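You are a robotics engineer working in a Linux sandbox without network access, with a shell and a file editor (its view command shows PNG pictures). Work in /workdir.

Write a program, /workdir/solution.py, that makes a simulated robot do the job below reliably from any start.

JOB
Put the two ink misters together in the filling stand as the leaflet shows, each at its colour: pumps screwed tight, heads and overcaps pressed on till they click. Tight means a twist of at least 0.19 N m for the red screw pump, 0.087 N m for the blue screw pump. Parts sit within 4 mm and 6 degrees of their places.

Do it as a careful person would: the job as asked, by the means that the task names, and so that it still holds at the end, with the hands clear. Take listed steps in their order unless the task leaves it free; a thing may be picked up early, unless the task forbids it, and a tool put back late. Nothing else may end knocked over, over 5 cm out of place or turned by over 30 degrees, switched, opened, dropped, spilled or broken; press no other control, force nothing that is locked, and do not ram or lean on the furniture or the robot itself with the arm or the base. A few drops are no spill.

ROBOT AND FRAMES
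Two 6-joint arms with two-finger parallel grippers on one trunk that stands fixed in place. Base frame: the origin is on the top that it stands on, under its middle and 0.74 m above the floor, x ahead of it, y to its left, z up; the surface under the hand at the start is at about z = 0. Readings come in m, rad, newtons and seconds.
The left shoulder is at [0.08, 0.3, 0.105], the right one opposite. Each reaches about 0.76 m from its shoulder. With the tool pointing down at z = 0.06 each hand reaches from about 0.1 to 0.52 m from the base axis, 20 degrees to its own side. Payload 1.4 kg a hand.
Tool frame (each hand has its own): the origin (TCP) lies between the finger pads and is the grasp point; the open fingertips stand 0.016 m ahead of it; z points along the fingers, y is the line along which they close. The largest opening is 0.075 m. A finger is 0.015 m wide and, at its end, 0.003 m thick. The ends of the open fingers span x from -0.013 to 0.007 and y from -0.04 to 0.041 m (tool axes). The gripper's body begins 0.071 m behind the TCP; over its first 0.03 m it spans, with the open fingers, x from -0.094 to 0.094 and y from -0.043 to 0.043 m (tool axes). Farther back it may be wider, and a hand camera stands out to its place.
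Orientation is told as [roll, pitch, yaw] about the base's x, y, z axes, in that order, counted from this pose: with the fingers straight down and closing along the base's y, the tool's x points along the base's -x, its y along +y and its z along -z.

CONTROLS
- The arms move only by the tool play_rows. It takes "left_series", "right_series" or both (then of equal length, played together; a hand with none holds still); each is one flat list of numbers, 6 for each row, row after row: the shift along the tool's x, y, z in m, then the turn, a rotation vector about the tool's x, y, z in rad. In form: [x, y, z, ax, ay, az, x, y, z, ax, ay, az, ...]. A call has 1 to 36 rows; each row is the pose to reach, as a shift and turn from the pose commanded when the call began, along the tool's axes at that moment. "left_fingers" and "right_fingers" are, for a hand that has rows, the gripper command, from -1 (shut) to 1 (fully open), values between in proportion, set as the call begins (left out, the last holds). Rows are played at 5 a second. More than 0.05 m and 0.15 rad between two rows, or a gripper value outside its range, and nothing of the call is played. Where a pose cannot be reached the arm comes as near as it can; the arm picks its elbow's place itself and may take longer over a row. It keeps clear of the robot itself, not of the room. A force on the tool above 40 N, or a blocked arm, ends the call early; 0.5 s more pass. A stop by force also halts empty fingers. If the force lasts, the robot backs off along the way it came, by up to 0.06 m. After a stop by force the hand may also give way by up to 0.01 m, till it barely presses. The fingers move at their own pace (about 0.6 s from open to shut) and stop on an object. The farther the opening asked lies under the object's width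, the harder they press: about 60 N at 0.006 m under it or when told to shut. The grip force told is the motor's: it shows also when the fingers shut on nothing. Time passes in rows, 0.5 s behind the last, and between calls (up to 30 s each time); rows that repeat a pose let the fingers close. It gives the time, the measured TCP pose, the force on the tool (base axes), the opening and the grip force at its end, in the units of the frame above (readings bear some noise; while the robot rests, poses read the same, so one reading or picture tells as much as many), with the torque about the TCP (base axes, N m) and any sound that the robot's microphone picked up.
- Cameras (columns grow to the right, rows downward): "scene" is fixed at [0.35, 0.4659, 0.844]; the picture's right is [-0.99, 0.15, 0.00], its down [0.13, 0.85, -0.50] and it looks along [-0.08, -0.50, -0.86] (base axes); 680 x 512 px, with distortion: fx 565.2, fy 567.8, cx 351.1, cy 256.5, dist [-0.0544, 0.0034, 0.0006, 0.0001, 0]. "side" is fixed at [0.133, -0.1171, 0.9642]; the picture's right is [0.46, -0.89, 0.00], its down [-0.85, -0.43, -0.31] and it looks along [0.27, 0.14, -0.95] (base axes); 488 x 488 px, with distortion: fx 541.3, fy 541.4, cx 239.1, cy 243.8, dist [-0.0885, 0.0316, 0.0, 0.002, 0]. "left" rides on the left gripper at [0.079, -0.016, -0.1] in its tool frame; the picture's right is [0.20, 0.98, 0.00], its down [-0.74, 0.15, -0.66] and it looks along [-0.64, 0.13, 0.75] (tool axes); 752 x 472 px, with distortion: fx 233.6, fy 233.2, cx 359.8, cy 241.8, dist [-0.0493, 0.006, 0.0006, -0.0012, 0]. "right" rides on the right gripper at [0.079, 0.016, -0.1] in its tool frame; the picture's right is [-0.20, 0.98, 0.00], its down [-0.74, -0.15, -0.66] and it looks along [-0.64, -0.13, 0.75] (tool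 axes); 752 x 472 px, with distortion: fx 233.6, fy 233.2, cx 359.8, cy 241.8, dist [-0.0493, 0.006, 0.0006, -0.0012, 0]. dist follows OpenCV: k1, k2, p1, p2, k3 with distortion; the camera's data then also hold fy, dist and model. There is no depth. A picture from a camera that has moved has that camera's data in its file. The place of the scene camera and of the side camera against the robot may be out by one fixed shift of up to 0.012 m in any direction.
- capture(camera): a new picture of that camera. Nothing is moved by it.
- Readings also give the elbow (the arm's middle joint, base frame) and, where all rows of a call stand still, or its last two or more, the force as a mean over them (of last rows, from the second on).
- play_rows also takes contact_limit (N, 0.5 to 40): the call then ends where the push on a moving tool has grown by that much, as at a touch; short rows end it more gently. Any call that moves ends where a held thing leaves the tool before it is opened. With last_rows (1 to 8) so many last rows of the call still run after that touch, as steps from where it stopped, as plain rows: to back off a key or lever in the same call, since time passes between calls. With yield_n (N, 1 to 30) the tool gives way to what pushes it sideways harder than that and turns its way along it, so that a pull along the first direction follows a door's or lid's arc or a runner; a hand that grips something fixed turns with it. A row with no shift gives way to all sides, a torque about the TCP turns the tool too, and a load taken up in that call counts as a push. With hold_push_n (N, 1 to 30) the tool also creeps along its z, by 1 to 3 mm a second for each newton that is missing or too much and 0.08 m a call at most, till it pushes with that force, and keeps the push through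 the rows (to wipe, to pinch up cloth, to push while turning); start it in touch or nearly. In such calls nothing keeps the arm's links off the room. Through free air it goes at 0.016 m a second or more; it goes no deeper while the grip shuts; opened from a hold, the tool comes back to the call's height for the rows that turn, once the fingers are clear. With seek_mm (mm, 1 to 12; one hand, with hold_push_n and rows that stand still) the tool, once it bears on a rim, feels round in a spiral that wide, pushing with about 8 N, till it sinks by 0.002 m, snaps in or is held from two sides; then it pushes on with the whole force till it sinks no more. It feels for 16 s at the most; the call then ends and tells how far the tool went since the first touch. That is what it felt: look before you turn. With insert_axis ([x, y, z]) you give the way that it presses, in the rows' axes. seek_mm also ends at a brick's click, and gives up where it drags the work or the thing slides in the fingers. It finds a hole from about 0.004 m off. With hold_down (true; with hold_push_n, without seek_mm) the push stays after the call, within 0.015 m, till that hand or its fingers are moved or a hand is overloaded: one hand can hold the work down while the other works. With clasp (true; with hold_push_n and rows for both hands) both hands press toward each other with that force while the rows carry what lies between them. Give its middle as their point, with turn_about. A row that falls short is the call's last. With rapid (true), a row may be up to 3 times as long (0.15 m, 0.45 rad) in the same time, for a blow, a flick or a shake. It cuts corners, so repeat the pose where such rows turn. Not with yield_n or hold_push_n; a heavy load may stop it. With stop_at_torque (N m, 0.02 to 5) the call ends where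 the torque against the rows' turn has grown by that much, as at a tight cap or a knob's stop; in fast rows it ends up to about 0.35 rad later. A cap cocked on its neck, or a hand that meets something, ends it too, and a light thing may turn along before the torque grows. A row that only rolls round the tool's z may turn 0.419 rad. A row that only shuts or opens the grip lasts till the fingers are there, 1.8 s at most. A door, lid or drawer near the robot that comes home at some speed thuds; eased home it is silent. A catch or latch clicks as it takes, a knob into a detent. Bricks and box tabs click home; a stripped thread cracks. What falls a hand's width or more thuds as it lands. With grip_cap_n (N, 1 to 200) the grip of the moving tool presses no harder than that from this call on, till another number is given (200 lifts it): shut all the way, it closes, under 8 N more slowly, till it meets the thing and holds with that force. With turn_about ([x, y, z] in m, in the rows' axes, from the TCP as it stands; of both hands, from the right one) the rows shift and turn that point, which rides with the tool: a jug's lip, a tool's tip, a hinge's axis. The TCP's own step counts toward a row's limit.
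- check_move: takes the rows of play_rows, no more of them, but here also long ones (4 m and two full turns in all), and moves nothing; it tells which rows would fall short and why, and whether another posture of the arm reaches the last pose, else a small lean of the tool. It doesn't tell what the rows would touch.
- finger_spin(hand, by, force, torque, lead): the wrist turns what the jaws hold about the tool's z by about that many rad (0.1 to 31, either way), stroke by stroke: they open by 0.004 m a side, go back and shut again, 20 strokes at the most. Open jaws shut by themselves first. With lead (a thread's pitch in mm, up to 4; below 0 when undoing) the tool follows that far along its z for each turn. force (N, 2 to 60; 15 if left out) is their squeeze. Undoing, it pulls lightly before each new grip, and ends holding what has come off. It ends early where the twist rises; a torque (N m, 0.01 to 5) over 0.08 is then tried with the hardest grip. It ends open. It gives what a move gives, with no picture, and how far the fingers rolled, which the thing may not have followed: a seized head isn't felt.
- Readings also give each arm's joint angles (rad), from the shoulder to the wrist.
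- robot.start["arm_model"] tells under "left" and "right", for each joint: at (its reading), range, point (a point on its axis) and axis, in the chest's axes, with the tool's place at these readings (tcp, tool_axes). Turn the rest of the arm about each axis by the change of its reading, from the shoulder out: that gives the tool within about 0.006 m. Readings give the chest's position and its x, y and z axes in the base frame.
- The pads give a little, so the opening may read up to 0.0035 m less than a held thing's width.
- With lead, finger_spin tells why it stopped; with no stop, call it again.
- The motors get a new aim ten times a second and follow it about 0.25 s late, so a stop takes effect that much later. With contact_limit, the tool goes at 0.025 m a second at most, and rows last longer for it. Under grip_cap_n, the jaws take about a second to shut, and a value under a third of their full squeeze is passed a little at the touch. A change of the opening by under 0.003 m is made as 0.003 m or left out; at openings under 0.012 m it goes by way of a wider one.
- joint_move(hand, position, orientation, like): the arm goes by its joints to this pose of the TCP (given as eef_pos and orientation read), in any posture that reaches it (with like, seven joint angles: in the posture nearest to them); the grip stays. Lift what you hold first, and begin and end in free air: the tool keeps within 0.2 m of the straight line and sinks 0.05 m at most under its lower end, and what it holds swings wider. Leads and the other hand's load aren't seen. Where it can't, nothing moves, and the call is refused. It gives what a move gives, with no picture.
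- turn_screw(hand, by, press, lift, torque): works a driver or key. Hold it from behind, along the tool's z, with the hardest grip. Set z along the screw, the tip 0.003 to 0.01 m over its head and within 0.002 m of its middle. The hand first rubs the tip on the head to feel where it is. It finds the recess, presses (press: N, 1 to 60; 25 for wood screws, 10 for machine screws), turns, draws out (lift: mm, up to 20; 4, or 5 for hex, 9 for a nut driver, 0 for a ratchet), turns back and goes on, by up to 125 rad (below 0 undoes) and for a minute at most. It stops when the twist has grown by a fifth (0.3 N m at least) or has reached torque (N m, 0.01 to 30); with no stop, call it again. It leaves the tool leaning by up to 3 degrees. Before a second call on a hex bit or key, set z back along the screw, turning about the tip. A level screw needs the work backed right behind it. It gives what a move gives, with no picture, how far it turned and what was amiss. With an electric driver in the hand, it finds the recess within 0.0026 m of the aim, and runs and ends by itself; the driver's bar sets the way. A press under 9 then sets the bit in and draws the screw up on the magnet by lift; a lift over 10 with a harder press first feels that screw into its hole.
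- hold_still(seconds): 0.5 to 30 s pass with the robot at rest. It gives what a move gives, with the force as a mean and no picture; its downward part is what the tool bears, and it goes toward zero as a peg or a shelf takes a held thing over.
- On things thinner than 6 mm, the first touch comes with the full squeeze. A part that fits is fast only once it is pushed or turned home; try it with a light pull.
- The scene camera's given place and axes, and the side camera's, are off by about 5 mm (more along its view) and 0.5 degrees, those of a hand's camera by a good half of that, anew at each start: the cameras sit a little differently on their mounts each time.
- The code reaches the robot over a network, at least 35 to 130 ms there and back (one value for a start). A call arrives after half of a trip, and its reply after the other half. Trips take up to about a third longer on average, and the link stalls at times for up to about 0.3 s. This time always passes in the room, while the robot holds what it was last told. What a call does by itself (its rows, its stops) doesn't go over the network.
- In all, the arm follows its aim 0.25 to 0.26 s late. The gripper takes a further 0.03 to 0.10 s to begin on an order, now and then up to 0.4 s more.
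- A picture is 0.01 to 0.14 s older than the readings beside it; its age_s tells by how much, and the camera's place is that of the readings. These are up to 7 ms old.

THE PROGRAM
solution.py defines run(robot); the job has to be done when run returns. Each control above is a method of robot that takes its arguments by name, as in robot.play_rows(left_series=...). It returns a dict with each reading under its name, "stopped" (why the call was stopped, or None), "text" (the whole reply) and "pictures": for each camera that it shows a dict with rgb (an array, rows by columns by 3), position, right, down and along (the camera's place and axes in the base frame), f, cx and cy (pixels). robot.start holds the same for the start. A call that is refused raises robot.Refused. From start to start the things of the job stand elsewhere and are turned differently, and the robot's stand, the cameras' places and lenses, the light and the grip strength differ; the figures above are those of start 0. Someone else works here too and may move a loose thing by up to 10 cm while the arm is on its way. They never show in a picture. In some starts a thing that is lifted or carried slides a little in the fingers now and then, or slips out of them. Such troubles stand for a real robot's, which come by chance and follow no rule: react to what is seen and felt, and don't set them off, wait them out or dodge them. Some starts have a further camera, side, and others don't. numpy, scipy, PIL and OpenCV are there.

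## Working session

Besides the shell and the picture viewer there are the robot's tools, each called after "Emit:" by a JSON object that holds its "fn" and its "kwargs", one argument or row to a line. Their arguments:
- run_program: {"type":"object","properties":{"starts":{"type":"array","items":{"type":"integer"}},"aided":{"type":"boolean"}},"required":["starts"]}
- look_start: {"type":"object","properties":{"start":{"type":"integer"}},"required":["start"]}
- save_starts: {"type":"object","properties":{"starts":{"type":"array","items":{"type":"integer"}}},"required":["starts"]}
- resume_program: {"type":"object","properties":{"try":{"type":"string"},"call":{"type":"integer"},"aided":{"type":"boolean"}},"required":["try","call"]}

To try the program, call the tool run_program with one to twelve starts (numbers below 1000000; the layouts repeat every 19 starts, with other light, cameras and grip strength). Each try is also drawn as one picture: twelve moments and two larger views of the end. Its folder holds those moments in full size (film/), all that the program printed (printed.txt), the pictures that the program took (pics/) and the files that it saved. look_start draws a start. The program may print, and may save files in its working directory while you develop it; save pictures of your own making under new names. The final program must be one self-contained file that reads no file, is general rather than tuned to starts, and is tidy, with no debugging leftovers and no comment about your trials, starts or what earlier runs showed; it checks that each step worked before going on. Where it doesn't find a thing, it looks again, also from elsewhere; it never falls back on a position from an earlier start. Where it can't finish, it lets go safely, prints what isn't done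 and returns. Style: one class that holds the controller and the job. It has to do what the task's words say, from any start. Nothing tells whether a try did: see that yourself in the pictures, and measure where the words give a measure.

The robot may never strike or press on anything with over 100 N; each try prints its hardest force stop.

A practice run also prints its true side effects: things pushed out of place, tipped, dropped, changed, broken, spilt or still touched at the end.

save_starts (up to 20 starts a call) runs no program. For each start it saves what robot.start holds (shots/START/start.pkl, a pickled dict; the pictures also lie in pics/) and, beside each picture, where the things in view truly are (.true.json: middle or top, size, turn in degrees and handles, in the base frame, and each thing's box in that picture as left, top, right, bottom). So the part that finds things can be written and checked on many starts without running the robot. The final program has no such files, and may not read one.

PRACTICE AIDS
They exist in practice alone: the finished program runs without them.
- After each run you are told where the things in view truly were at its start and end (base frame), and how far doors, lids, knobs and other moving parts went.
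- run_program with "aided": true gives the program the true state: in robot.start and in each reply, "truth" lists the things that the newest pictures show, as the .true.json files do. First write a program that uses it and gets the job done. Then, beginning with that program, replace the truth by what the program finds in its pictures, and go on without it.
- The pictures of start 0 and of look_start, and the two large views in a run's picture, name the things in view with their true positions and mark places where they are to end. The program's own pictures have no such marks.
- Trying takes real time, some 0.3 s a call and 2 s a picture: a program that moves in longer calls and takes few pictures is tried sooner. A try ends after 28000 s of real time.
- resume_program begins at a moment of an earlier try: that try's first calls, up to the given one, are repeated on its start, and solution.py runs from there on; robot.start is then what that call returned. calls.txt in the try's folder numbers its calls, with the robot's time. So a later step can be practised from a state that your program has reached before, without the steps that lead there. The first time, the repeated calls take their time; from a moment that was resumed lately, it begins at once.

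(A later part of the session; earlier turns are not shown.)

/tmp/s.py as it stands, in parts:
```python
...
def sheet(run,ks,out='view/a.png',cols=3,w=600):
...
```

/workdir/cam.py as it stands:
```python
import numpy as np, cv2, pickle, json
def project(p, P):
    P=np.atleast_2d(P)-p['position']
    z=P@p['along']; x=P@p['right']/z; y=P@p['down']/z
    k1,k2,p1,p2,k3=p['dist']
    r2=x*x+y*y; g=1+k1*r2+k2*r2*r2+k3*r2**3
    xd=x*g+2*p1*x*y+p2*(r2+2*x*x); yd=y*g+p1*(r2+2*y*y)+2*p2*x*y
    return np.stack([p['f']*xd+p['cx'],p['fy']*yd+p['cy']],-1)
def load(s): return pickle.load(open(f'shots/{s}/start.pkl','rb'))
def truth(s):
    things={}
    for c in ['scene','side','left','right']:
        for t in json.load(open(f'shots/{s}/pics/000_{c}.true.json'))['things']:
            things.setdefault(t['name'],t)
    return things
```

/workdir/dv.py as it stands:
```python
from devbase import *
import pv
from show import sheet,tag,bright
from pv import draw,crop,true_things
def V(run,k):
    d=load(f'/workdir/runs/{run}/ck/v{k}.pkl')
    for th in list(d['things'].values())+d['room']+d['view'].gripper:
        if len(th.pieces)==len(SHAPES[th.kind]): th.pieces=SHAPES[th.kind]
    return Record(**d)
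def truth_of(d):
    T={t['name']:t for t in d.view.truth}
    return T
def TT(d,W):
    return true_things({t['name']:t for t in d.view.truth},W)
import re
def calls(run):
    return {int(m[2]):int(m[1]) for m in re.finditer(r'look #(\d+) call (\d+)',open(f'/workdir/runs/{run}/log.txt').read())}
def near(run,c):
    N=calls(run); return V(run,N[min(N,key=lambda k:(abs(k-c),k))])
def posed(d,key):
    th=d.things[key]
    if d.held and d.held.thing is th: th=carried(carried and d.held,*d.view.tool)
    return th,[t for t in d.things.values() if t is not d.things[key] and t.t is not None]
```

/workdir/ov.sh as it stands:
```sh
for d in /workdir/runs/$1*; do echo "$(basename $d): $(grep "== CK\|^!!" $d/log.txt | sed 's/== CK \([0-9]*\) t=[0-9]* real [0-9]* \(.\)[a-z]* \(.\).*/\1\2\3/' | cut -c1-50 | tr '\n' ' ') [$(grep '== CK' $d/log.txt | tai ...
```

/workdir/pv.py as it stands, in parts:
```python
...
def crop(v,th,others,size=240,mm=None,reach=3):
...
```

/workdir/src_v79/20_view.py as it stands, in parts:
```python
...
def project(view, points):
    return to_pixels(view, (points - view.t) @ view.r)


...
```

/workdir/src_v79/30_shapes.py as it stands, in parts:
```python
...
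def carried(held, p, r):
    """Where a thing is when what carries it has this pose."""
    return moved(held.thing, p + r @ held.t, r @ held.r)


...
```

```bash
cd /workdir; sh ov.sh 080; cat lg.sh; sh lg.sh 080_start1031 425 560 | cut -c1-220 | head -150
```

```text
080_start1009: 38rb 53rb 71rb 71bb 83bb 96bb 96rp 111rp 160rp 225bp 238bp 259bp 319rh 319rh 336rh 352rh 352bh 354bh 367bh 382bh 382rc 384rc 398rc 418rc 433bc 433bc 445bc 460bc  [1193s]
080_start1011: 38rb 51rb 65rb 65bb 79bb 96bb 96rp 111rp 133rp 193bp 207bp 227bp 288rh 290rh 305rh !!  the red head isn't seen on its place 321rh 331rh 342rh 350rh 362rh 370rh 375rh 387rh 398rh 411bh 411bh 423bh 444bh 444rc 444rc 456rc !!  the left arm was stopped: stopped in row 6 (le 458rc 463rc 475rc 486rc 493rc 510rc 534rc 551bc 551bc 565bc 574bc 581bc 596bc 614bc  [1649s]
080_start1021: 38rb 50rb 64rb 64bb 78bb 96bb 96rp 110rp 128rp 191bp 202bp 220bp 280rh 280rh 292rh 311rh 311bh 314bh !!  the blue head isn't seen where it was 317bh 356bh 370bh 386bh 386rc 386rc 397rc 416rc 429bc 436bc 449bc 457bc 466bc 481bc 506bc  [1311s]
080_start1031: 38rb 51rb 65rb 65bb !!  the left arm was stopped: stopped in row 9 (le 79bb 99bb 117bb 117rp 133rp 163rp 249bp 262bp 283bp 344rh 344rh 361rh 377rh 377bh 377bh 391bh 431bh 431rc 431rc 443rc !!  the left arm was stopped: stopped in row 7 (le 445rc 452rc 467rc 488rc 503bc 503bc !!  the blue cap isn't seen where it was 506bc 518bc !!  there is no room to get at the blue cap 518bc 529bc 544bc 553bc 563bc 574bc 595bc  [1564s]
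080_start1036: 38rb 54rb 73rb 73bb 85bb 104bb 104rp 118rp 183rp 250bp 264bp 288bp 350rh 350rh 362rh 379rh 379bh 381bh 392bh 408bh 408rc 408rc 423rc 450rc 463bc 463bc 480bc 490bc 495bc 511bc 538bc  [1559s]
080_start1057: 38rb 54rb 70rb 70bb 84bb 105bb 105rp 123rp 143rp 203bp 217bp 245bp 309rh 309rh 321rh 336rh 336bh 336bh 347bh 366bh 366rc 366rc 378rc 400rc 414bc 414bc 429bc 439bc 443bc 454bc 481bc  [1396s]
080_start1064: 38rb 50rb 73rb 73bb 87bb 106bb 106rp 120rp 150rp 212bp 228bp 249bp 329rh 329rh 344rh 374rh 374bh 376bh 389bh 409bh 409rc 409rc 421rc 442rc 457bc 457bc 475bc 484bc 489bc 502bc 525bc  [1487s]
080_start1074: 38rb 56rb 74rb 74bb 86bb 102bb 102rp 115rp 139rp 203bp 215bp 240bp 300rh 300rh 313rh 329rh 329bh 331bh !!  the blue head isn't seen where it was 334bh 375bh 392bh 408bh 408rc 408rc 420rc 438rc 453bc 453bc 468bc 476bc 480bc 491bc 509bc  [1334s]
# lg.sh run from to : condensed log between checkpoints
awk -v a=$2 -v b=${3:-99999} '/== CK/{f=($3>=a && $3<b)} f' /workdir/runs/$1*/log.txt | grep -v "follow d.*stand\|^ *look #[0-9]* call [0-9]* [a-z]* *$\|^ *place\|^ *aim\|^ *enter" | cut -c1-170
== CK 431 t=1124 real 1176 blue head
== CK 431 t=1124 real 1176 red cap
tell_ends red_cap
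== CK 431 t=1124 real 1176 red cap
pick red_cap
 grip 432 left 0.0415 p [291.   71.4 164.2] l9 F [-1.3  0.1 -1.1] Mz -0.01 op 41.0 g0
 fly 433 left . p [365.2 184.   82. ] l9 F [-0.6 -0.1  1.2] Mz -0.05 op 41.0 g0
 follow d [0.4 0.1 0. ] sup 0.92 red cap [346.4 183.3  21. ] t90.0 TRUE [346.8 183.4  21. ] t90 y-1
 glide 435 err [-0.2 -0.9 -1.4] p [364.  182.9  56.6] l10 F [-0.1  0.2  0.8] Mz 0.0 op 41.0 g0
 follow d [0.1 0.1 0. ] sup 0.93 red cap [346.5 183.3  21. ] t90.0 TRUE [346.8 183.4  21. ] t90 y-1
 glide 439 err [-1.6 -0.2  1.5] p [362.7 183.5  30.6] l10 F [0.7 0.4 0.6] Mz 0.03 op 41.0 g0
 follow d [ 0.  0. -0.] sup 0.78 red cap [346.5 183.3  21. ] t90.0 TRUE [346.8 183.4  21. ] t90 y-1
 grip 441 left 0 12 p [362.1 183.3  28.5] l10 F [-0.9  1.5  2.9] Mz 0.04 op 24.6 g8
 glide 443 err [-0.6  1.   0.1] p [361.5 184.3  74. ] l10 F [ 0.5 -0.8 -0.5] Mz -0.02 op 24.6 g8
== CK 443 t=1153 real 1199 red cap
put
  [444 play_rows] stopped in row 7 (left hand): the held thing left the tool; the commanded pose is now the measured one ['heard: thud', 'stopped in row 7 (left hand): th
!!  the left arm was stopped: stopped in row 7 (left hand): the held thing left the tool; the commanded pose is now the measured one
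recover
 release
  grip 445 left 0.0415 p [370.8 171.9 192.8] l17 F [ 0.6 -0.3  0.1] Mz 0.01 op 41.6 g0
== CK 445 t=1157 real 1203 red cap
look_at [372.9 170.3 186.4]
 fly 447 left . p [363.7 175.9 245.3] l34 F [1.2 0.7 0.3] Mz 0.04 op 41.6 g0
 look #119 call 448 left  ['red cap']
look_at [436.5 161.7  21. ]
 fly 449 left . p [414.  229.5 173.4] l34 F [-0.6  1.4  0.4] Mz -0.01 op 41.6 g0
found red cap [451.5 163.6  21. ] t90.0 TRUE [437.9 145.8  20.7] t89 y96
tell_ends red_cap
 look_at [418.8 159.8  21. ] [-888.5 -102.6  447.2]
  fly 451 left . p [365.9 161.5 139. ] l33 F [ 2.1 -1.6  1.7] Mz 0.0 op 41.6 g0
 follow d [-0.2 -0.3 -0. ] sup 0.93 red cap [451.2 163.3  21. ] t90.0 TRUE [437.9 145.8  20.7] t89 y96
== CK 452 t=1170 real 1216 red cap
pick red_cap
 grip 453 left 0.0415 p [366.2 161.4 138.8] l33 F [ 2.2 -0.6  1.2] Mz -0.03 op 41.6 g0
 fly 454 left . p [429.5 160.2  80.6] l21 F [ 0.3 -0.7  0.7] Mz -0.03 op 41.6 g0
 follow d [-0.  -0.1 -0. ] sup 0.92 red cap [451.2 163.1  21. ] t90.0 TRUE [437.9 145.8  20.7] t89 y96
 glide 456 err [-0.8 -1.7 -1.5] p [431.  159.   56.4] l20 F [-0.4 -1.2  1.7] Mz 0.01 op 41.6 g0
 follow d [-0.  -0.2 -0. ] sup 0.92 red cap [451.2 163.   21. ] t90.0 TRUE [437.9 145.8  20.7] t89 y96
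 glide 461 err [0.6 0.3 2. ] p [432.4 161.2  30.5] l20 F [0.2 0.1 0.4] Mz 0.04 op 41.6 g0
 follow d [0. 0. 0.] sup 0.54 0.55 red cap [451.2 163.   21. ] t90.0 TRUE [437.9 145.8  20.7] t89 y96
 glide 463 err [ 0.1 -1.2  0.9] p [431.9 160.6  29.3] l20 F [ 1.2 -0.4  0.5] Mz 0.03 op 41.6 g0
 follow d [0. 0. 0.] sup 0.53 0.52 red cap [451.2 163.   21. ] t90.0 TRUE [437.9 145.8  20.7] t89 y96
 grip 465 left 0 12 p [431.2 161.6  26.6] l20 F [ 0.6  0.  -0.5] Mz -0.06 op 25.4 g9
 glide 467 err [-1.5 -0.8 -0.8] p [429.7 160.8  72.7] l20 F [-0.4  0.5 -1.8] Mz 0.02 op 25.4 g9
== CK 467 t=1206 real 1242 red cap
put
 fly 468 left . p [369.4  27.5 175.5] l69 F [-0.6  0.4  0.3] Mz -0.02 op 25.4 g9
   hold sup 0.66 0.64 0.66 0.64 0.57 /44 red cap [368.3  22.3 155.8] t2.2 TRUE [368.6  21.1 155.5] t1 y160
   follow d [-0.1  0.3  0. ] sup 0.75 red bottle [369.8  24.3  12. ] t0.1 TRUE [370.3  23.2  12. ] t0 y14
   glide 470 err [-1.4 -0.9 -0.3] p [369.8  28.9 153.1] l70 F [-1.   0.2  0.5] Mz -0.02 op 25.4 g9
   hold sup 0.69 /39 red cap [369.5  23.5 132.6] t1.2 TRUE [369.8  23.  132.5] t2 y160
   follow d [ 0.3  0.3 -0. ] sup 0.80 red bottle [370.1  24.5  12. ] t0.1 TRUE [370.3  23.2  12. ] t0 y14
  swing 478 left [-17.9  -0.6  11.9] 0.01256 p [371.6  29.4 141.1] l70 F [-3.2 -0.1  0. ] Mz 0.01 op 25.4 g9
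   hold sup 0.69 /40 red cap [369.3  23.8 120.2] t1.5 TRUE [370.8  22.  119.5] t2 y160
   follow d [ 0.2  0.1 -0. ] sup 0.69 red bottle [370.3  24.6  12. ] t0.1 TRUE [370.3  23.2  12. ] t0 y14
   hold sup 0.72 /39 red cap [370.4  25.2 117.6] t1.1 TRUE [370.8  24.  116.5] t2 y160
   follow d [-0.1  0.1  0. ] sup 0.70 red bottle [370.2  24.7  12. ] t0.1 TRUE [370.3  23.2  12. ] t0 y14
  swing 484 left [-17.7   0.   12.2] 0.01459 p [372.   30.6 126.7] l70 F [-1.5 -0.4  1.3] Mz -0.03 op 25.4 g9
 release
  grip 486 left 0.0415 p [371.7  30.5 124. ] l70 F [-2.2 -0.8  0.8] Mz 0.01 op 41.3 g0
  glide 487 err [ 0.  -0.8  0.7] p [371.8  29.7 169.8] l70 F [ 0.4  0.4 -1.5] Mz -0.01 op 41.3 g0
 follow d [-0.2  0.5  0. ] sup 0.78 red bottle [370.   25.2  12. ] t0.1 TRUE [370.3  24.2  12. ] t0 y14
 inspect sup 0.85/44 red cap [370.1  25.2 107. ] t0.0 TRUE [370.3  24.2 105.5] t0 y159 
== CK 488 t=1259 real 1302 red cap
press_home red_cap
 grip 489 left 0 20 p [372.   29.6 171.6] l70 F [-1.2 -0.4 -1.1] Mz 0.0 op 0.0 g5
 fly 490 left . p [368.3  27.4 180.6] l18 F [ 2.7 -2.1  2. ] Mz -0.01 op 0.0 g5
  follow d [-0.6 -0.1  0. ] sup 0.85 red bottle [369.4  25.1  12. ] t0.1 TRUE [370.3  24.2  12. ] t0 y14
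  glide 492 err [ 1.1 -0.7 -1.2] p [370.1  24.7 160.2] l19 F [ 2.2 -2.   1.8] Mz -0.02 op 0.0 g4
  follow d [-0.1 -0.   0. ] sup 0.88 red bottle [369.3  25.1  12. ] t0.1 TRUE [370.3  24.2  12. ] t0 y14
 swing 497 left [ 7.  0. 16.] 0.009888 p [369.9  24.1 154.1] l18 F [-2.7  1.5  0.5] Mz -0.03 op 0.0 g5
 push 498 left . 10 p [369.6  24.4 152.5] l18 F [ 0.7 -0.5 12. ] Mz 0.02 op 0.0 g5
  [499 play_rows] None ['heard: snap']
 push 499 left . 16 p [370.3  25.5 150.6] l18 F [-0.6 -0.7 16.5] Mz 0.0 op 0.0 g4
 push 500 left . 0 p [369.9  24.5 153.3] l18 F [ 1.3 -0.1  1.4] Mz 0.02 op 0.0 g5
 glide 501 err [-0.   0.7  2.7] p [369.9  25.2 187.1] l18 F [-2.7  2.4 -2.3] Mz 0.05 op 0.0 g5
 grip 502 left 0.05 p [369.7  25.1 186.9] l18 F [-1.3  1.4 -1. ] Mz -0.01 op 50.2 g0
 follow d [0. 0. 0.] sup 0.85 red bottle [369.3  25.1  12. ] t0.1 TRUE [370.3  24.2  12. ] t0 y14
 inspect sup 0.84/46 red cap [369.4  25.1 104.7] t0.0 TRUE [370.3  24.2 104.5] t0 y159 
== CK 503 t=1303 real 1334 blue cap
tell_ends blue_cap
== CK 503 t=1303 real 1334 blue cap
pick blue_cap
 grip 504 left 0.0415 p [370.   25.8 187.1] l18 F [-1.9  1.3 -2. ] Mz 0.0 op 41.0 g0
 fly 505 left . p [405.9 -75.8  75.8] l39 F [ 0.6 -0.6  0.6] Mz -0.06 op 41.0 g0
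 follow d [0. 0. 0.] sup 0.00 0.00 blue cap [428.4 -80.3  21. ] t90.0 TRUE [ 462.9 -116.5   21. ] t90 y-81
!!  the blue cap isn't seen where it was
recover
== CK 506 t=1309 real 1339 blue cap
look_at [ 464.5 -128.4   21. ]
 fly 507 left . p [268.5 372.8 170.5] l4 F [ 1.  -0.3  1.3] Mz 0.01 op 41.0 g0
 fly 508 right . p [ 447.5 -184.6  143. ] l33 F [-1.6 -0.4 -1.5] Mz -0.01 op 42.7 g0
found blue cap [ 466.5 -135.8   15.7] t87.5 TRUE [ 485.9 -148.3   20. ] t90 y111
tell_ends blue_cap
 look_at [ 497.8 -125.7   17.1] [836.1 269.3 478. ]
  fly 510 right . p [ 275.6 -347.4  163.4] l6 F [1.5 0.2 0.2] Mz 0.02 op 42.7 g0
  fly 511 left . p [468.4 -73.7 148.9] l35 F [-1.6  1.1  0. ] Mz -0.01 op 41.0 g0
 follow d [ 1.7 -7.3  0. ] sup 0.63 0.84 blue cap [ 468.2 -143.1   15.7] t87.5 TRUE [ 485.9 -148.3   20. ] t90 y111
 look_at [ 466.2 -143.9   15.6] [-843.8 -339.6  415.5]
  fly 513 left . p [271.  367.4 168.6] l3 F [ 1.7 -0.3  1.5] Mz 0.02 op 41.0 g0
  fly 514 right . p [ 410.3 -144.3  138.5] l34 F [-1.3 -0.6  0.7] Mz 0.02 op 42.7 g0
 follow d [1.3 2.4 0. ] sup 0.68 blue cap [ 469.5 -140.7   15.7] t87.5 TRUE [ 485.9 -148.3   20. ] t90 y111
 look_at [ 499.9 -128.1   17.1] [811.8 335.5 478. ]
  fly 516 right . p [ 272.7 -349.5  163.8] l5 F [1.8 1.6 1. ] Mz -0.01 op 42.7 g0
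  fly 517 left . p [472.3 -79.3 142.5] l34 F [-0.2 -0.5  0.7] Mz 0.03 op 41.0 g0
 follow d [-0.9 -1.9  0. ] sup 0.81 blue cap [ 468.6 -142.6   15.7] t87.5 TRUE [ 485.9 -148.3   20. ] t90 y111
== CK 518 t=1345 real 1364 blue cap
pick blue_cap
 nudge blue_cap
!!  there is no room to get at the blue cap
recover
== CK 518 t=1345 real 1370 blue cap
look_at [ 482.8 -136.8   16.4]
 fly 519 left . p [ 437.1 -107.7  126.2] l33 F [ 3.1 -3.2  1.3] Mz -0.01 op 41.0 g0
 look #142 call 520 left  ['blue cap']
look_at [ 480.3 -133.3   21. ]
 fly 521 left . p [270.2 373.2 169.1] l4 F [ 2.6 -0.6  0.6] Mz 0.02 op 41.0 g0
 fly 522 right . p [ 451.1 -185.6  143.9] l33 F [-2.9  0.6 -1.2] Mz -0.03 op 42.7 g0
found blue cap [ 466.3 -139.1   21. ] t90.0 TRUE [ 485.9 -148.3   20. ] t90 y111
tell_ends blue_cap
 look_at [ 497.  -127.2   21. ] [834.5 321.8 447.2]
  fly 524 right . p [ 274.5 -348.   163.3] l6 F [0.5 1.3 1.3] Mz 0.06 op 42.7 g0
  fly 525 left . p [469.  -74.3 153.5] l35 F [-2.7  3.1 -1.3] Mz 0.01 op 41.0 g0
 follow d [-0.3  0.4 -0. ] sup 0.89 blue cap [ 466.  -138.7   21. ] t90.0 TRUE [ 485.9 -148.3   20. ] t90 y111
 look_at [ 464.  -139.4   21. ] [-834.2 -322.8  447.2]
  fly 527 left . p [271.4 368.5 167.5] l3 F [1.8 0.  1.7] Mz -0.02 op 41.0 g0
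  fly 528 right . p [ 406.5 -142.8  142.5] l33 F [-2.2 -1.4  0. ] Mz 0.04 op 42.7 g0
 follow d [-0.1 -0.2 -0. ] sup 0.88 blue cap [ 465.9 -138.9   21. ] t90.0 TRUE [ 485.9 -148.3   20. ] t90 y111
== CK 529 t=1380 real 1394 blue cap
pick blue_cap
 grip 530 right 0.0415 p [ 407.4 -141.7  143.7] l33 F [-2.1 -0.9 -1.6] Mz 0.05 op 42.7 g0
 fly 531 right . p [ 477.3 -133.2   80.9] l20 F [1.5 1.  1.3] Mz -0.02 op 42.7 g0
 follow d [-0.6 -0.4 -0. ] sup 0.77 blue cap [ 494.3 -128.2   21. ] t90.0 TRUE [ 485.9 -148.3   20. ] t90 y111
 glide 533 err [-0.8  2.2 -3.9] p [ 474.9 -132.4   53.5] l20 F [0.  0.6 1.1] Mz -0.02 op 42.7 g0
 follow d [0. 0. 0.] sup 0.52 0.51 blue cap [ 494.3 -128.2   21. ] t90.0 TRUE [ 485.9 -148.3   20. ] t90 y111
 glide 538 err [-0.1  2.2  2.9] p [ 476.1 -133.1   31.5] l20 F [ 0.2 -0.2  1.1] Mz 0.05 op 42.7 g0
 follow d [0. 0. 0.] sup 0.00 blue cap [ 494.3 -128.2   21. ] t90.0 TRUE [ 485.9 -148.3   20. ] t90 y111
 glide 540 err [0.3 0.6 0.8] p [ 475.4 -133.6   28.8] l20 F [0.5 1.1 0.4] Mz 0.0 op 42.7 g0
 follow d [0. 0. 0.] sup 0.00 blue cap [ 494.3 -128.2   21. ] t90.0 TRUE [ 485.9 -148.3   20. ] t90 y111
 grip 542 right 0 12 p [ 474.6 -133.9   26.6] l20 F [ 0.6 -0.5  2.9] Mz 0.0 op 25.1 g9
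 glide 544 err [ 0.9 -1.5  2.7] p [ 475.5 -135.4   76.2] l20 F [ 0.2 -0.2 -1. ] Mz -0.01 op 25.1 g9
== CK 544 t=1422 real 1430 blue cap
put
 set_aside
  fly 545 right . p [ 285.6 -150.1   79.7] l20 F [-0.2 -0.3  1.4] Mz 0.02 op 25.1 g8
  hold sup 0.48 0.48 0.52 0.20 0.19 /51 blue cap [ 304.  -160.6   74.1] t89.7 TRUE [ 282.9 -165.8   73. ] t90 y57
  glide 547 err [ 0.7 -0.7 -0.7] p [ 285.3 -151.9   45.5] l20 F [-0.1 -0.2  1. ] Mz 0.02 op 25.1 g8
  hold sup 0.53 0.54 0.55 0.14 0.15 /51 blue cap [ 301.9 -161.4   41.4] t89.9 TRUE [ 281.1 -167.    41. ] t90 y58
  glide 551 err [-2.6 -1.5  0.2] p [ 281.8 -152.6   26.6] l20 F [-1.4 -0.8  5.7] Mz -0.02 op 25.1 g8
```

```bash
cd /workdir; sh lg.sh 080_start1011 285 380 | cut -c1-220 | head -120
```

```text
== CK 288 t=710 real 749 red head
tell_ends red_head
 look_at [263.1 -68.   23.4] [   0.   -0. 1000.]
  fly 289 left . p [256.7 -47.3 158.4] l17 F [-1.4  2.6 -1.8] Mz 0.0 op 45.6 g0
 follow d [ 0.   0.1 -0. ] sup 0.87 red head [263.2 -67.9   8. ] t0.0 TRUE [263.1 -67.8   8.5] t0 y2
== CK 290 t=714 real 753 red head
pick red_head
 grip 291 left 0.03 p [257.2 -48.1 158.5] l17 F [-1.2  1.9 -1.7] Mz 0.03 op 29.6 g0
 fly 292 left . p [264.  -63.3  54.9] l9 F [ 1.2 -2.5  0.3] Mz 0.01 op 29.6 g0
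 follow d [ 0.  -0.2 -0. ] sup 0.85 red head [263.2 -68.1   8. ] t0.0 TRUE [263.1 -67.8   8.5] t0 y2
 glide 294 err [ 0.1  1.  -2.2] p [261.8 -65.9  43.2] l10 F [ 2.5 -1.8  0.6] Mz 0.04 op 29.6 g0
 follow d [-0.1  0.3 -0. ] sup 0.87 red head [263.  -67.8   8. ] t0.0 TRUE [263.1 -67.8   8.5] t0 y2
 glide 299 err [-0.8 -0.2  2.4] p [261.5 -66.2  30.4] l10 F [-0.9  0.2  1.6] Mz 0.01 op 29.6 g0
 follow d [-0.   0.5 -0. ] sup 0.81 red head [263.  -67.3   8. ] t0.0 TRUE [263.1 -67.8   8.5] t0 y2
 glide 301 err [-0.5  0.2 -1.7] p [261.4 -65.3  26.1] l10 F [-1.1  2.4  0. ] Mz 0.04 op 29.6 g0
 follow d [-0.1  0.2 -0. ] sup 0.75 red head [262.9 -67.2   8. ] t0.0 TRUE [263.1 -67.8   8.5] t0 y2
 grip 303 left 0 30 p [260.6 -66.1  25.5] l10 F [-0.2  0.  -0.2] Mz 0.02 op 13.1 g31
 glide 305 err [ 0.9  0.5 -0.9] p [261.4 -65.6  56.9] l10 F [-0.5  0.3 -0.2] Mz -0.02 op 13.1 g31
== CK 305 t=752 real 787 red head
put
 fly 306 left . p [287.  144.1 163.9] l10 F [ 2.3 -1.2  2. ] Mz 0.02 op 13.1 g32
   hold SLID [-2.9  0.1  4.4] [ 0.1 -5.8 -0. ] sup 0.46 0.49 0.54 0.67 0.08 /25 red head [292.2 141.2 142.8] t5.6 TRUE [290.  142.1 146.5] t1 y23
   follow d [0.1 0.5 0. ] sup 0.79 red bottle [289. 145.  12.] t0.1 TRUE [289.1 145.2  12. ] t0 y87
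   glide 308 err [-1.3  0.2 -1.2] p [283.5 147.7 145.4] l5 F [-1.3 -0.3  1.4] Mz -0.03 op 13.1 g31
   hold sup 0.37 0.42 0.40 0.53 0.07 /18 red head [288.4 145.6 125.2] t1.1 TRUE [285.6 147.  128.5] t5 y23
   follow d [-0.   0.1  0. ] sup 0.80 red bottle [289.  145.1  12. ] t0.1 TRUE [289.1 145.2  12. ] t0 y87
  swing 312 left [-2.7  0.8 21.9] 0.01416 p [285.6 146.2 136.9] l3 F [-2.6  0.7  3.8] Mz 0.0 op 13.1 g31
 push 314 left . 8 p [285.5 146.6 136.5] l3 F [ 1.6 -1.5 12.5] Mz 0.0 op 13.1 g31
 push 315 left . 14 p [285.9 147.  136.5] l3 F [ 0.1  0.  15.5] Mz 0.0 op 13.1 g31
 push 316 left . 20 p [283.7 147.2 133.2] l2 F [ 0.   0.1 21.2] Mz -0.01 op 13.3 g32
 push 317 left . 26 p [283.6 148.1 130.7] l1 F [-1.   0.2 25.7] Mz -0.01 op 13.3 g32
 push 318 left . 0 p [284.2 148.4 134.3] l2 F [-0.9  0.3  0.3] Mz 0.01 op 13.3 g32
 release
   [319 play_rows] None ['heard: thud']
  grip 319 left 0.03 p [284.4 148.5 134.3] l2 F [-0.2  0.4 -1.2] Mz -0.03 op 30.2 g0
  glide 320 err [-0.8  0.2 -0.4] p [283.6 148.6 161.2] l2 F [-1.7  2.  -0.9] Mz 0.03 op 30.2 g0
 follow d [-0.1 -0.   0. ] sup 0.82 red bottle [288.9 145.1  12. ] t0.1 TRUE [289.1 145.2  12. ] t0 y87
 inspect sup 0.61/14 red head [287.4 146.7 112.5] t1.8 TRUE [251.1 202.4  15. ] t90 y-108 
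!!  the red head isn't seen on its place
recover
== CK 321 t=784 real 825 red head
look_at [249.1 195.3  15. ]
 fly 322 left . p [235.5 246.2 138.7] l33 F [1.2 0.1 2.4] Mz 0.04 op 30.2 g0
found red head [255.8 193.4  15. ] t90.0 TRUE [251.1 202.4  15. ] t90 y-108
tell_ends red_head
 look_at [241.1 198.   15. ] [-853.2  268.5  447.2]
  fly 324 left . p [187.8 198.4 138.9] l33 F [ 0.7 -1.4  1.8] Mz -0.02 op 30.2 g0
 follow d [ 0.   0.1 -0. ] sup 0.84 red head [255.8 193.5  15. ] t90.0 TRUE [251.1 202.4  15. ] t90 y-108
 look_at [257.3 193.   15. ] [ 853.4 -267.7  447.2]
  fly 326 left . p [263.6 362.2 164.3] l6 F [-2.7 -0.5 -1.4] Mz -0.01 op 30.2 g0
  fly 327 right . p [282.6 143.4 145.5] l34 F [-1.  -0.7  0.5] Mz 0.01 op 43.0 g0
 follow d [0. 0. 0.] sup 0.00 red head [255.8 193.5  15. ] t90.0 TRUE [251.1 202.4  15. ] t90 y-108
 look_at [241.1 198.1  15. ] [-853.4  267.7  447.2]
  fly 329 right . p [ 268.4 -356.   164.6] l4 F [1.7 0.4 1.4] Mz 0.04 op 43.0 g0
  fly 330 left . p [186.9 198.1 139.6] l34 F [1.1 0.5 1.5] Mz -0.02 op 30.2 g0
 follow d [0.1 0.1 0. ] sup 0.81 red head [255.9 193.6  15. ] t90.0 TRUE [251.1 202.4  15. ] t90 y-108
== CK 331 t=811 real 846 red head
pick red_head
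 nudge red_head
  grip 332 left 0 20 p [187.7 197.9 139.8] l34 F [ 0.  -0.5  0.7] Mz -0.01 op 0.0 g41
  fly 333 left . p [225.5 191.   70.9] l25 F [ 1.1 -0.5  0.5] Mz 0.0 op 0.0 g41
  glide 334 err [1.8 0.7 1. ] p [227.7 190.7  64.2] l27 F [ 1. -2.  0.] Mz -0.01 op 0.0 g40
  follow d [0. 0. 0.] sup 0.70 red head [255.9 193.6  15. ] t90.0 TRUE [251.1 202.4  15. ] t90 y-108
  glide 337 err [-0.   0.9 -1.2] p [225.  190.2  27.1] l25 F [0.  0.8 1.8] Mz -0.05 op 0.0 g41
  glide 341 err [-0.5 -0.7 -0.5] p [267.8 213.7  27.8] l25 F [-2.6 -0.4 -0.1] Mz 0.05 op 0.0 g42
  glide 342 err [ 0.6 -0.2  1.1] p [268.4 213.5  69.3] l26 F [-0.7  0.  -1.8] Mz -0.02 op 0.0 g41
== CK 342 t=855 real 875 red head
look_at [249.3 195.7  15. ]
 fly 343 left . p [241.  207.2 145.9] l18 F [-0.4  0.8 -1.7] Mz 0.04 op 0.0 g41
 look #88 call 344 left  ['red head']
look_at [282.2 202.7  15. ]
 fly 345 left . p [271.4 253.5 141.6] l34 F [ 0.  -0.2  1.9] Mz 0.0 op 0.0 g41
found red head [275.1 202.7  15. ] t90.0 TRUE [280.3 196.7  15. ] t90 y83
tell_ends red_head
 look_at [290.5 202.5  15. ] [894.4  -9.3 447.2]
  fly 347 left . p [289.2 217.1 145.4] l18 F [-2.1  1.  -0.6] Mz -0.02 op 0.0 g41
 follow d [-0.9  0.2 -0. ] sup 0.81 red head [274.2 202.8  15. ] t90.0 TRUE [280.3 196.7  15. ] t90 y83
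 look_at [272.6 202.9  15. ] [-894.3   15.   447.2]
  fly 349 left . p [218.8 202.5 140.1] l34 F [0.5 0.5 1.2] Mz -0.01 op 0.0 g41
 follow d [0.6 0.6 0. ] sup 0.82 red head [274.8 203.5  15. ] t90.0 TRUE [280.3 196.7  15. ] t90 y83
== CK 350 t=872 real 890 red head
pick red_head
 grip 351 left 0.029 p [218.8 203.  138.7] l34 F [0.7 0.  0.4] Mz -0.02 op 29.0 g0
 fly 352 left . p [281.1 202.9  63. ] l1 F [0.5 0.4 0.9] Mz -0.04 op 29.0 g0
 follow d [0. 0. 0.] sup 0.00 red head [287.8 203.2  15. ] t90.0 TRUE [280.3 196.7  15. ] t90 y83
 glide 354 err [ 2.5 -1.1  0.7] p [283.9 201.9  47.4] l1 F [-1.  -0.6  1.5] Mz -0.04 op 29.0 g0
 follow d [0. 0. 0.] sup 0.00 red head [287.8 203.2  15. ] t90.0 TRUE [280.3 196.7  15. ] t90 y83
 glide 358 err [-0.4 -0.4 -0.4] p [280.7 202.8  27.3] l0 F [-0.4 -0.5  0.5] Mz -0.01 op 29.0 g0
 follow d [0. 0. 0.] sup 0.00 red head [287.8 203.2  15. ] t90.0 TRUE [280.3 196.7  15. ] t90 y83
 grip 360 left 0 30 p [280.3 202.8  26.4] l0 F [0.2 0.6 3.8] Mz 0.0 op 12.5 g29
 glide 362 err [-0.  -0.7 -0.1] p [280.3 202.1  57.4] l0 F [-0.1 -1.  -1.6] Mz 0.02 op 12.5 g29
== CK 362 t=923 real 954 red head
put
 set_aside
  fly 363 left . p [408.1 170.3  64.5] l1 F [-0.3  0.1  0.7] Mz 0.05 op 12.5 g28
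  hold sup 0.51 0.60 0.59 0.55 0.00 /31 red head [405.2 164.3  53. ] t90.0 TRUE [402.5 174.4  53. ] t90 y-30
  glide 365 err [1.  0.8 3.2] p [406.6 169.4  49.8] l1 F [ 0.7 -0.5  1.2] Mz -0.01 op 12.5 g28
  hold sup 0.54 0.59 0.59 0.55 0.00 /32 red head [402.2 161.6  34.6] t90.2 TRUE [399.5 171.4  35. ] t90 y-30
  glide 368 err [-0.3  0.1  2.5] p [405.2 168.2  29.5] l0 F [-0.1 -0.2  1. ] Mz 0.0 op 12.5 g28
  release
   grip 369 left 0.021 p [405.2 167.1  28.7] l0 F [-0.8 -0.1  0.9] Mz 0.03 op 21.4 g0
   glide 370 err [ 0.9 -0.3 -2.5] p [406.1 166.9  54.1] l0 F [ 0.2 -1.1 -1.8] Mz 0.0 op 21.4 g0
== CK 370 t=964 real 1021 red head
look_at [405.2 167.9  18. ]
 fly 371 left . p [392.7 217.7 137.4] l33 F [2.3 0.5 0.3] Mz 0.04 op 21.4 g0
 look #98 call 372 left  ['red head']
look_at [404.8 168.3  15. ]
 fly 373 left . p [271.7 358.7 167.9] l7 F [ 1.5 -0.3  0.5] Mz -0.03 op 21.4 g0
 fly 374 right . p [391.  115.1 146.1] l35 F [-0.2  0.8  1. ] Mz 0.03 op 43.0 g0
found red head [401.1 163.   15. ] t90.0 TRUE [398.5 172.4  15. ] t90 y-30
tell_ends red_head
== CK 375 t=977 real 1032 red head
pick red_head
 grip 376 left 0.022 p [269.7 359.6 167.5] l6 F [ 0.5 -0.7  0.4] Mz -0.03 op 21.4 g0
 fly 377 right . p [ 269.3 -355.3  163.6] l4 F [1.4 0.4 0.8] Mz -0.03 op 43.0 g0
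 fly 378 left . p [407.2 172.2  67.4] l10 F [-0.2  0.8  0.4] Mz -0.03 op 21.4 g0
 follow d [-0.   0.1 -0. ] sup 0.89 red head [401.1 163.1  15. ] t90.0 TRUE [398.5 172.4  15. ] t90 y-30
 glide 380 err [2.8 0.7 2.7] p [408.2 171.3  49. ] l10 F [0.6 0.1 1.6] Mz -0.06 op 21.4 g0
 follow d [-0.  0. -0.] sup 0.90 red head [401.1 163.1  15. ] t90.0 TRUE [398.5 172.4  15. ] t90 y-30
 glide 383 err [-1.1 -1.6  0.4] p [404.6 170.   28.1] l10 F [-0.2 -1.4  0.9] Mz 0.01 op 21.4 g0
```

```bash
cd /workdir; cat pv.py | head -60; cat show.py | head -40; grep -n "look #" runs/080_start1011/log.txt | sed -n '68,76p'
```

```text
from show import *
from mister import *
import cam,time
np.set_printoptions(precision=2,suppress=True,linewidth=200)
RUNS={0:'006_start0',11:'006_start11',12:'006_start12',**{k:f'023_start{k}' for k in range(1,9)}}
def tool_in(arm,view):
    e=arm.errors; r=view.r@(turn(e[33:])@view.shot.mount_r).T
    return view.t-r@(view.shot.mount_t+e[30:33]),r
def prep(s,V):
    for i,v in enumerate(V):
        v.number=i; v.smooth=blur(v.rgb,0.7); v.slack=0.5 if v.gauged else 3
        v.gripper=gripper_things(*tool_in(s['arms'][v.camera],v),v.opening)
    return V
def draw(v,things,k=1,im=None):
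    im=cv2.resize(bright(v.rgb),None,fx=k,fy=k,interpolation=cv2.INTER_CUBIC) if im is None else im
    for th in things:
        for pc in th.pieces:
            c=(pc.points@th.r.T+th.t-v.t)@v.r
            if c[:,2].min()<0.01: continue
            ring=cv2.convexHull((c[:,:2]/c[:,2:]).astype(np.float32),returnPoints=False)[:,0]; c=c[np.r_[ring,ring[0]]]
            c=np.vstack([a+(b-a)*np.linspace(0,1,8)[:,None] for a,b in zip(c,c[1:])])
            if np.abs(c[:,:2]/c[:,2:]).max()>4: continue
            cv2.polylines(im,[(((to_pixels(v,c)+.5)*k-.5)*8).astype(np.int32)],False,(255,255,0) if th.kind not in('finger','hand') else (0,255,0),1,cv2.LINE_AA,3)
    return im
def true_things(T,W=(0,0,0)):
    out={}
    for n,t in T.items():
        kind={'stand':'stand','bottle':'bottle','pump':'pump','head':'head','overcap':'cap','rack':'rack'}.get(n.split()[-1])
        if not kind: continue
        c=np.array(t['centre'])+W; r=about(2,np.radians(t['yaw']))@about(1,np.radians(t['tilt']))
        mid={'stand':15,'bottle':43,'pump':-16.5,'head':6.5,'cap':15.5,'rack':37}[kind]/1000
        col=n.split()[0] if kind not in('stand','rack') else None
        out[(kind,col)]=make_thing(kind,col,c-r[:,2]*mid,r)
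    return out
def crop(v,th,others,size=240,mm=None,reach=3):
    P=np.vstack([pc.points for pc in th.pieces if pc.tint])@th.r.T+th.t; uv=project(v,P); c=(uv.min(0)+uv.max(0))/2; half=np.ptp(uv,axis=0).max()/2*1.25+5
    k=size/2/half; A=np.array([[k,0,size/2-k*c[0]],[0,k,size/2-k*c[1]]]); im=bright(cv2.warpAffine(v.rgb,A,(size,size),flags=cv2.INTER_CUBIC))
    e=outline(v,th,others)
    if e:
        px=project(v,e.points@th.r.T+th.t); d=find_edges(e,px,reach)
        for p,n,x in zip(px,e.normals,d):
            a=tuple((p*k+A[:,2]).round().astype(int).tolist()); cv2.circle(im,a,1,(255,255,0) if x==x else (255,0,255),-1)
            if x==x: cv2.circle(im,tuple(((p+n*x)*k+A[:,2]).round().astype(int).tolist()),1,(0,255,0),-1)
    return tag(im,v.number)
def found(k):
    V,K=pickle.load(open(f'/tmp/found{k}.pkl','rb'))
    for th in K+[g for v in V for g in v.gripper]: th.pieces=SHAPES[th.kind]
    return V,K
import sys,pickle,numpy as np,cv2
def sheet(ims,cols,name='view/a.png'):
    h=max(i.shape[0] for i in ims); w=max(i.shape[1] for i in ims)
    ims=[np.pad(i,((0,h-i.shape[0]),(0,w-i.shape[1]),(0,0))) for i in ims]
    while len(ims)%cols: ims.append(ims[0]*0)
    cv2.imwrite(name,np.vstack([np.hstack(ims[i:i+cols]) for i in range(0,len(ims),cols)])[:,:,::-1])
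def state(run): return pickle.load(open(f'/workdir/runs/{run}/state.pkl','rb'))
def tag(im,t):
    im=im.copy(); cv2.putText(im,str(t),(5,22),0,.7,(255,255,0),2); return im
def bright(im): return (255*(im/255.)**0.7).astype(np.uint8)
from mister import project,sample,unit,UP
def plane(v,o,ex,ey,xr,yr,px=8,step=5):
    xs=np.arange(xr[0],xr[1],1/px); ys=np.arange(yr[1],yr[0],-1/px)
    P=np.asarray(o)+(xs[None,:,None]*np.asarray(ex)+ys[:,None,None]*np.asarray(ey))/1000
    uv=project(v,P).astype(np.float32); im=bright(cv2.remap(v.rgb,uv,None,cv2.INTER_CUBIC)); ov=im.copy()
    for x in range(int(np.ceil(xr[0]/step))*step,xr[1],step):
        c=int(round((x-xr[0])*px)); cv2.line(ov,(c,0),(c,len(ys)),(255,255,0) if x%(2*step)==0 else (0,255,255),1)
    for y in range(int(np.ceil(yr[0]/step))*step,yr[1],step):
        c=int(round((yr[1]-y)*px)); cv2.line(ov,(0,c),(len(xs),c),(255,255,0) if y%(2*step)==0 else (0,255,255),1)
    im=cv2.addWeighted(im,.75,ov,.25,0)
    for x in range(int(np.ceil(xr[0]/step/2))*step*2,xr[1],step*2): cv2.putText(im,str(x),(int((x-xr[0])*px),12),0,.4,(0,0,0),1)
    for y in range(int(np.ceil(yr[0]/step/2))*step*2,yr[1],step*2): cv2.putText(im,str(y),(0,int((yr[1]-y)*px)),0,.4,(0,0,0),1)
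    return im
def elev(v,o,xr,yr,px=8):
    return plane(v,o,unit(np.cross(np.asarray(o)-v.t,UP)),UP,xr,yr,px)
333: look #68 call 248 left  
342: look #69 call 256 left  
351: look #70 call 264 left  
360: look #71 call 275 left  
370: look #72 call 287 left  
378:  look #73 call 290 left  
384: look #74 call 293 left  
388: look #75 call 298 left  
391: look #76 call 300 left  
```

```bash
cd /workdir; cat > /tmp/x.py <<'EOF'
from dv import *
run='080_start1011'
N=calls(run); ims=[]
for c in sorted(N):
    if not 300<=c<=313: continue
    d=V(run,N[c]); v=d.view; th=d.things['head','red']
    T=truth_of(d); W=(d.things['stand',None].t-T['filling stand']['centre'])*[1,1,0] if 'filling stand' in T else np.array([5,0,0])/1000
    others=[t for t in d.things.values() if t is not th and t.t is not None and not t.joined]
    if d.held: th=carried(d.held.seen,v.t,v.r)
    print(c,th.t*1000)
    ims.append(crop(v,th,others,400))
    px=project(v,th.t[None])[0].astype(int)
    ims.append(cv2.resize(v.rgb[max(px[1]-50,0):px[1]+50,px[0]-50:px[0]+50],(400,400),interpolation=cv2.INTER_CUBIC))
sheet(ims,4)
EOF
sh py /tmp/x.py
```

```text
300 [263.05 -67.84   7.99]
302 [263.01 -67.35   7.99]
304 [262.89 -67.16   7.99]
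307 [289.64 143.29 145.97]
311 [288.48 145.49 124.78]
313 [289.18 145.05 115.04]
```

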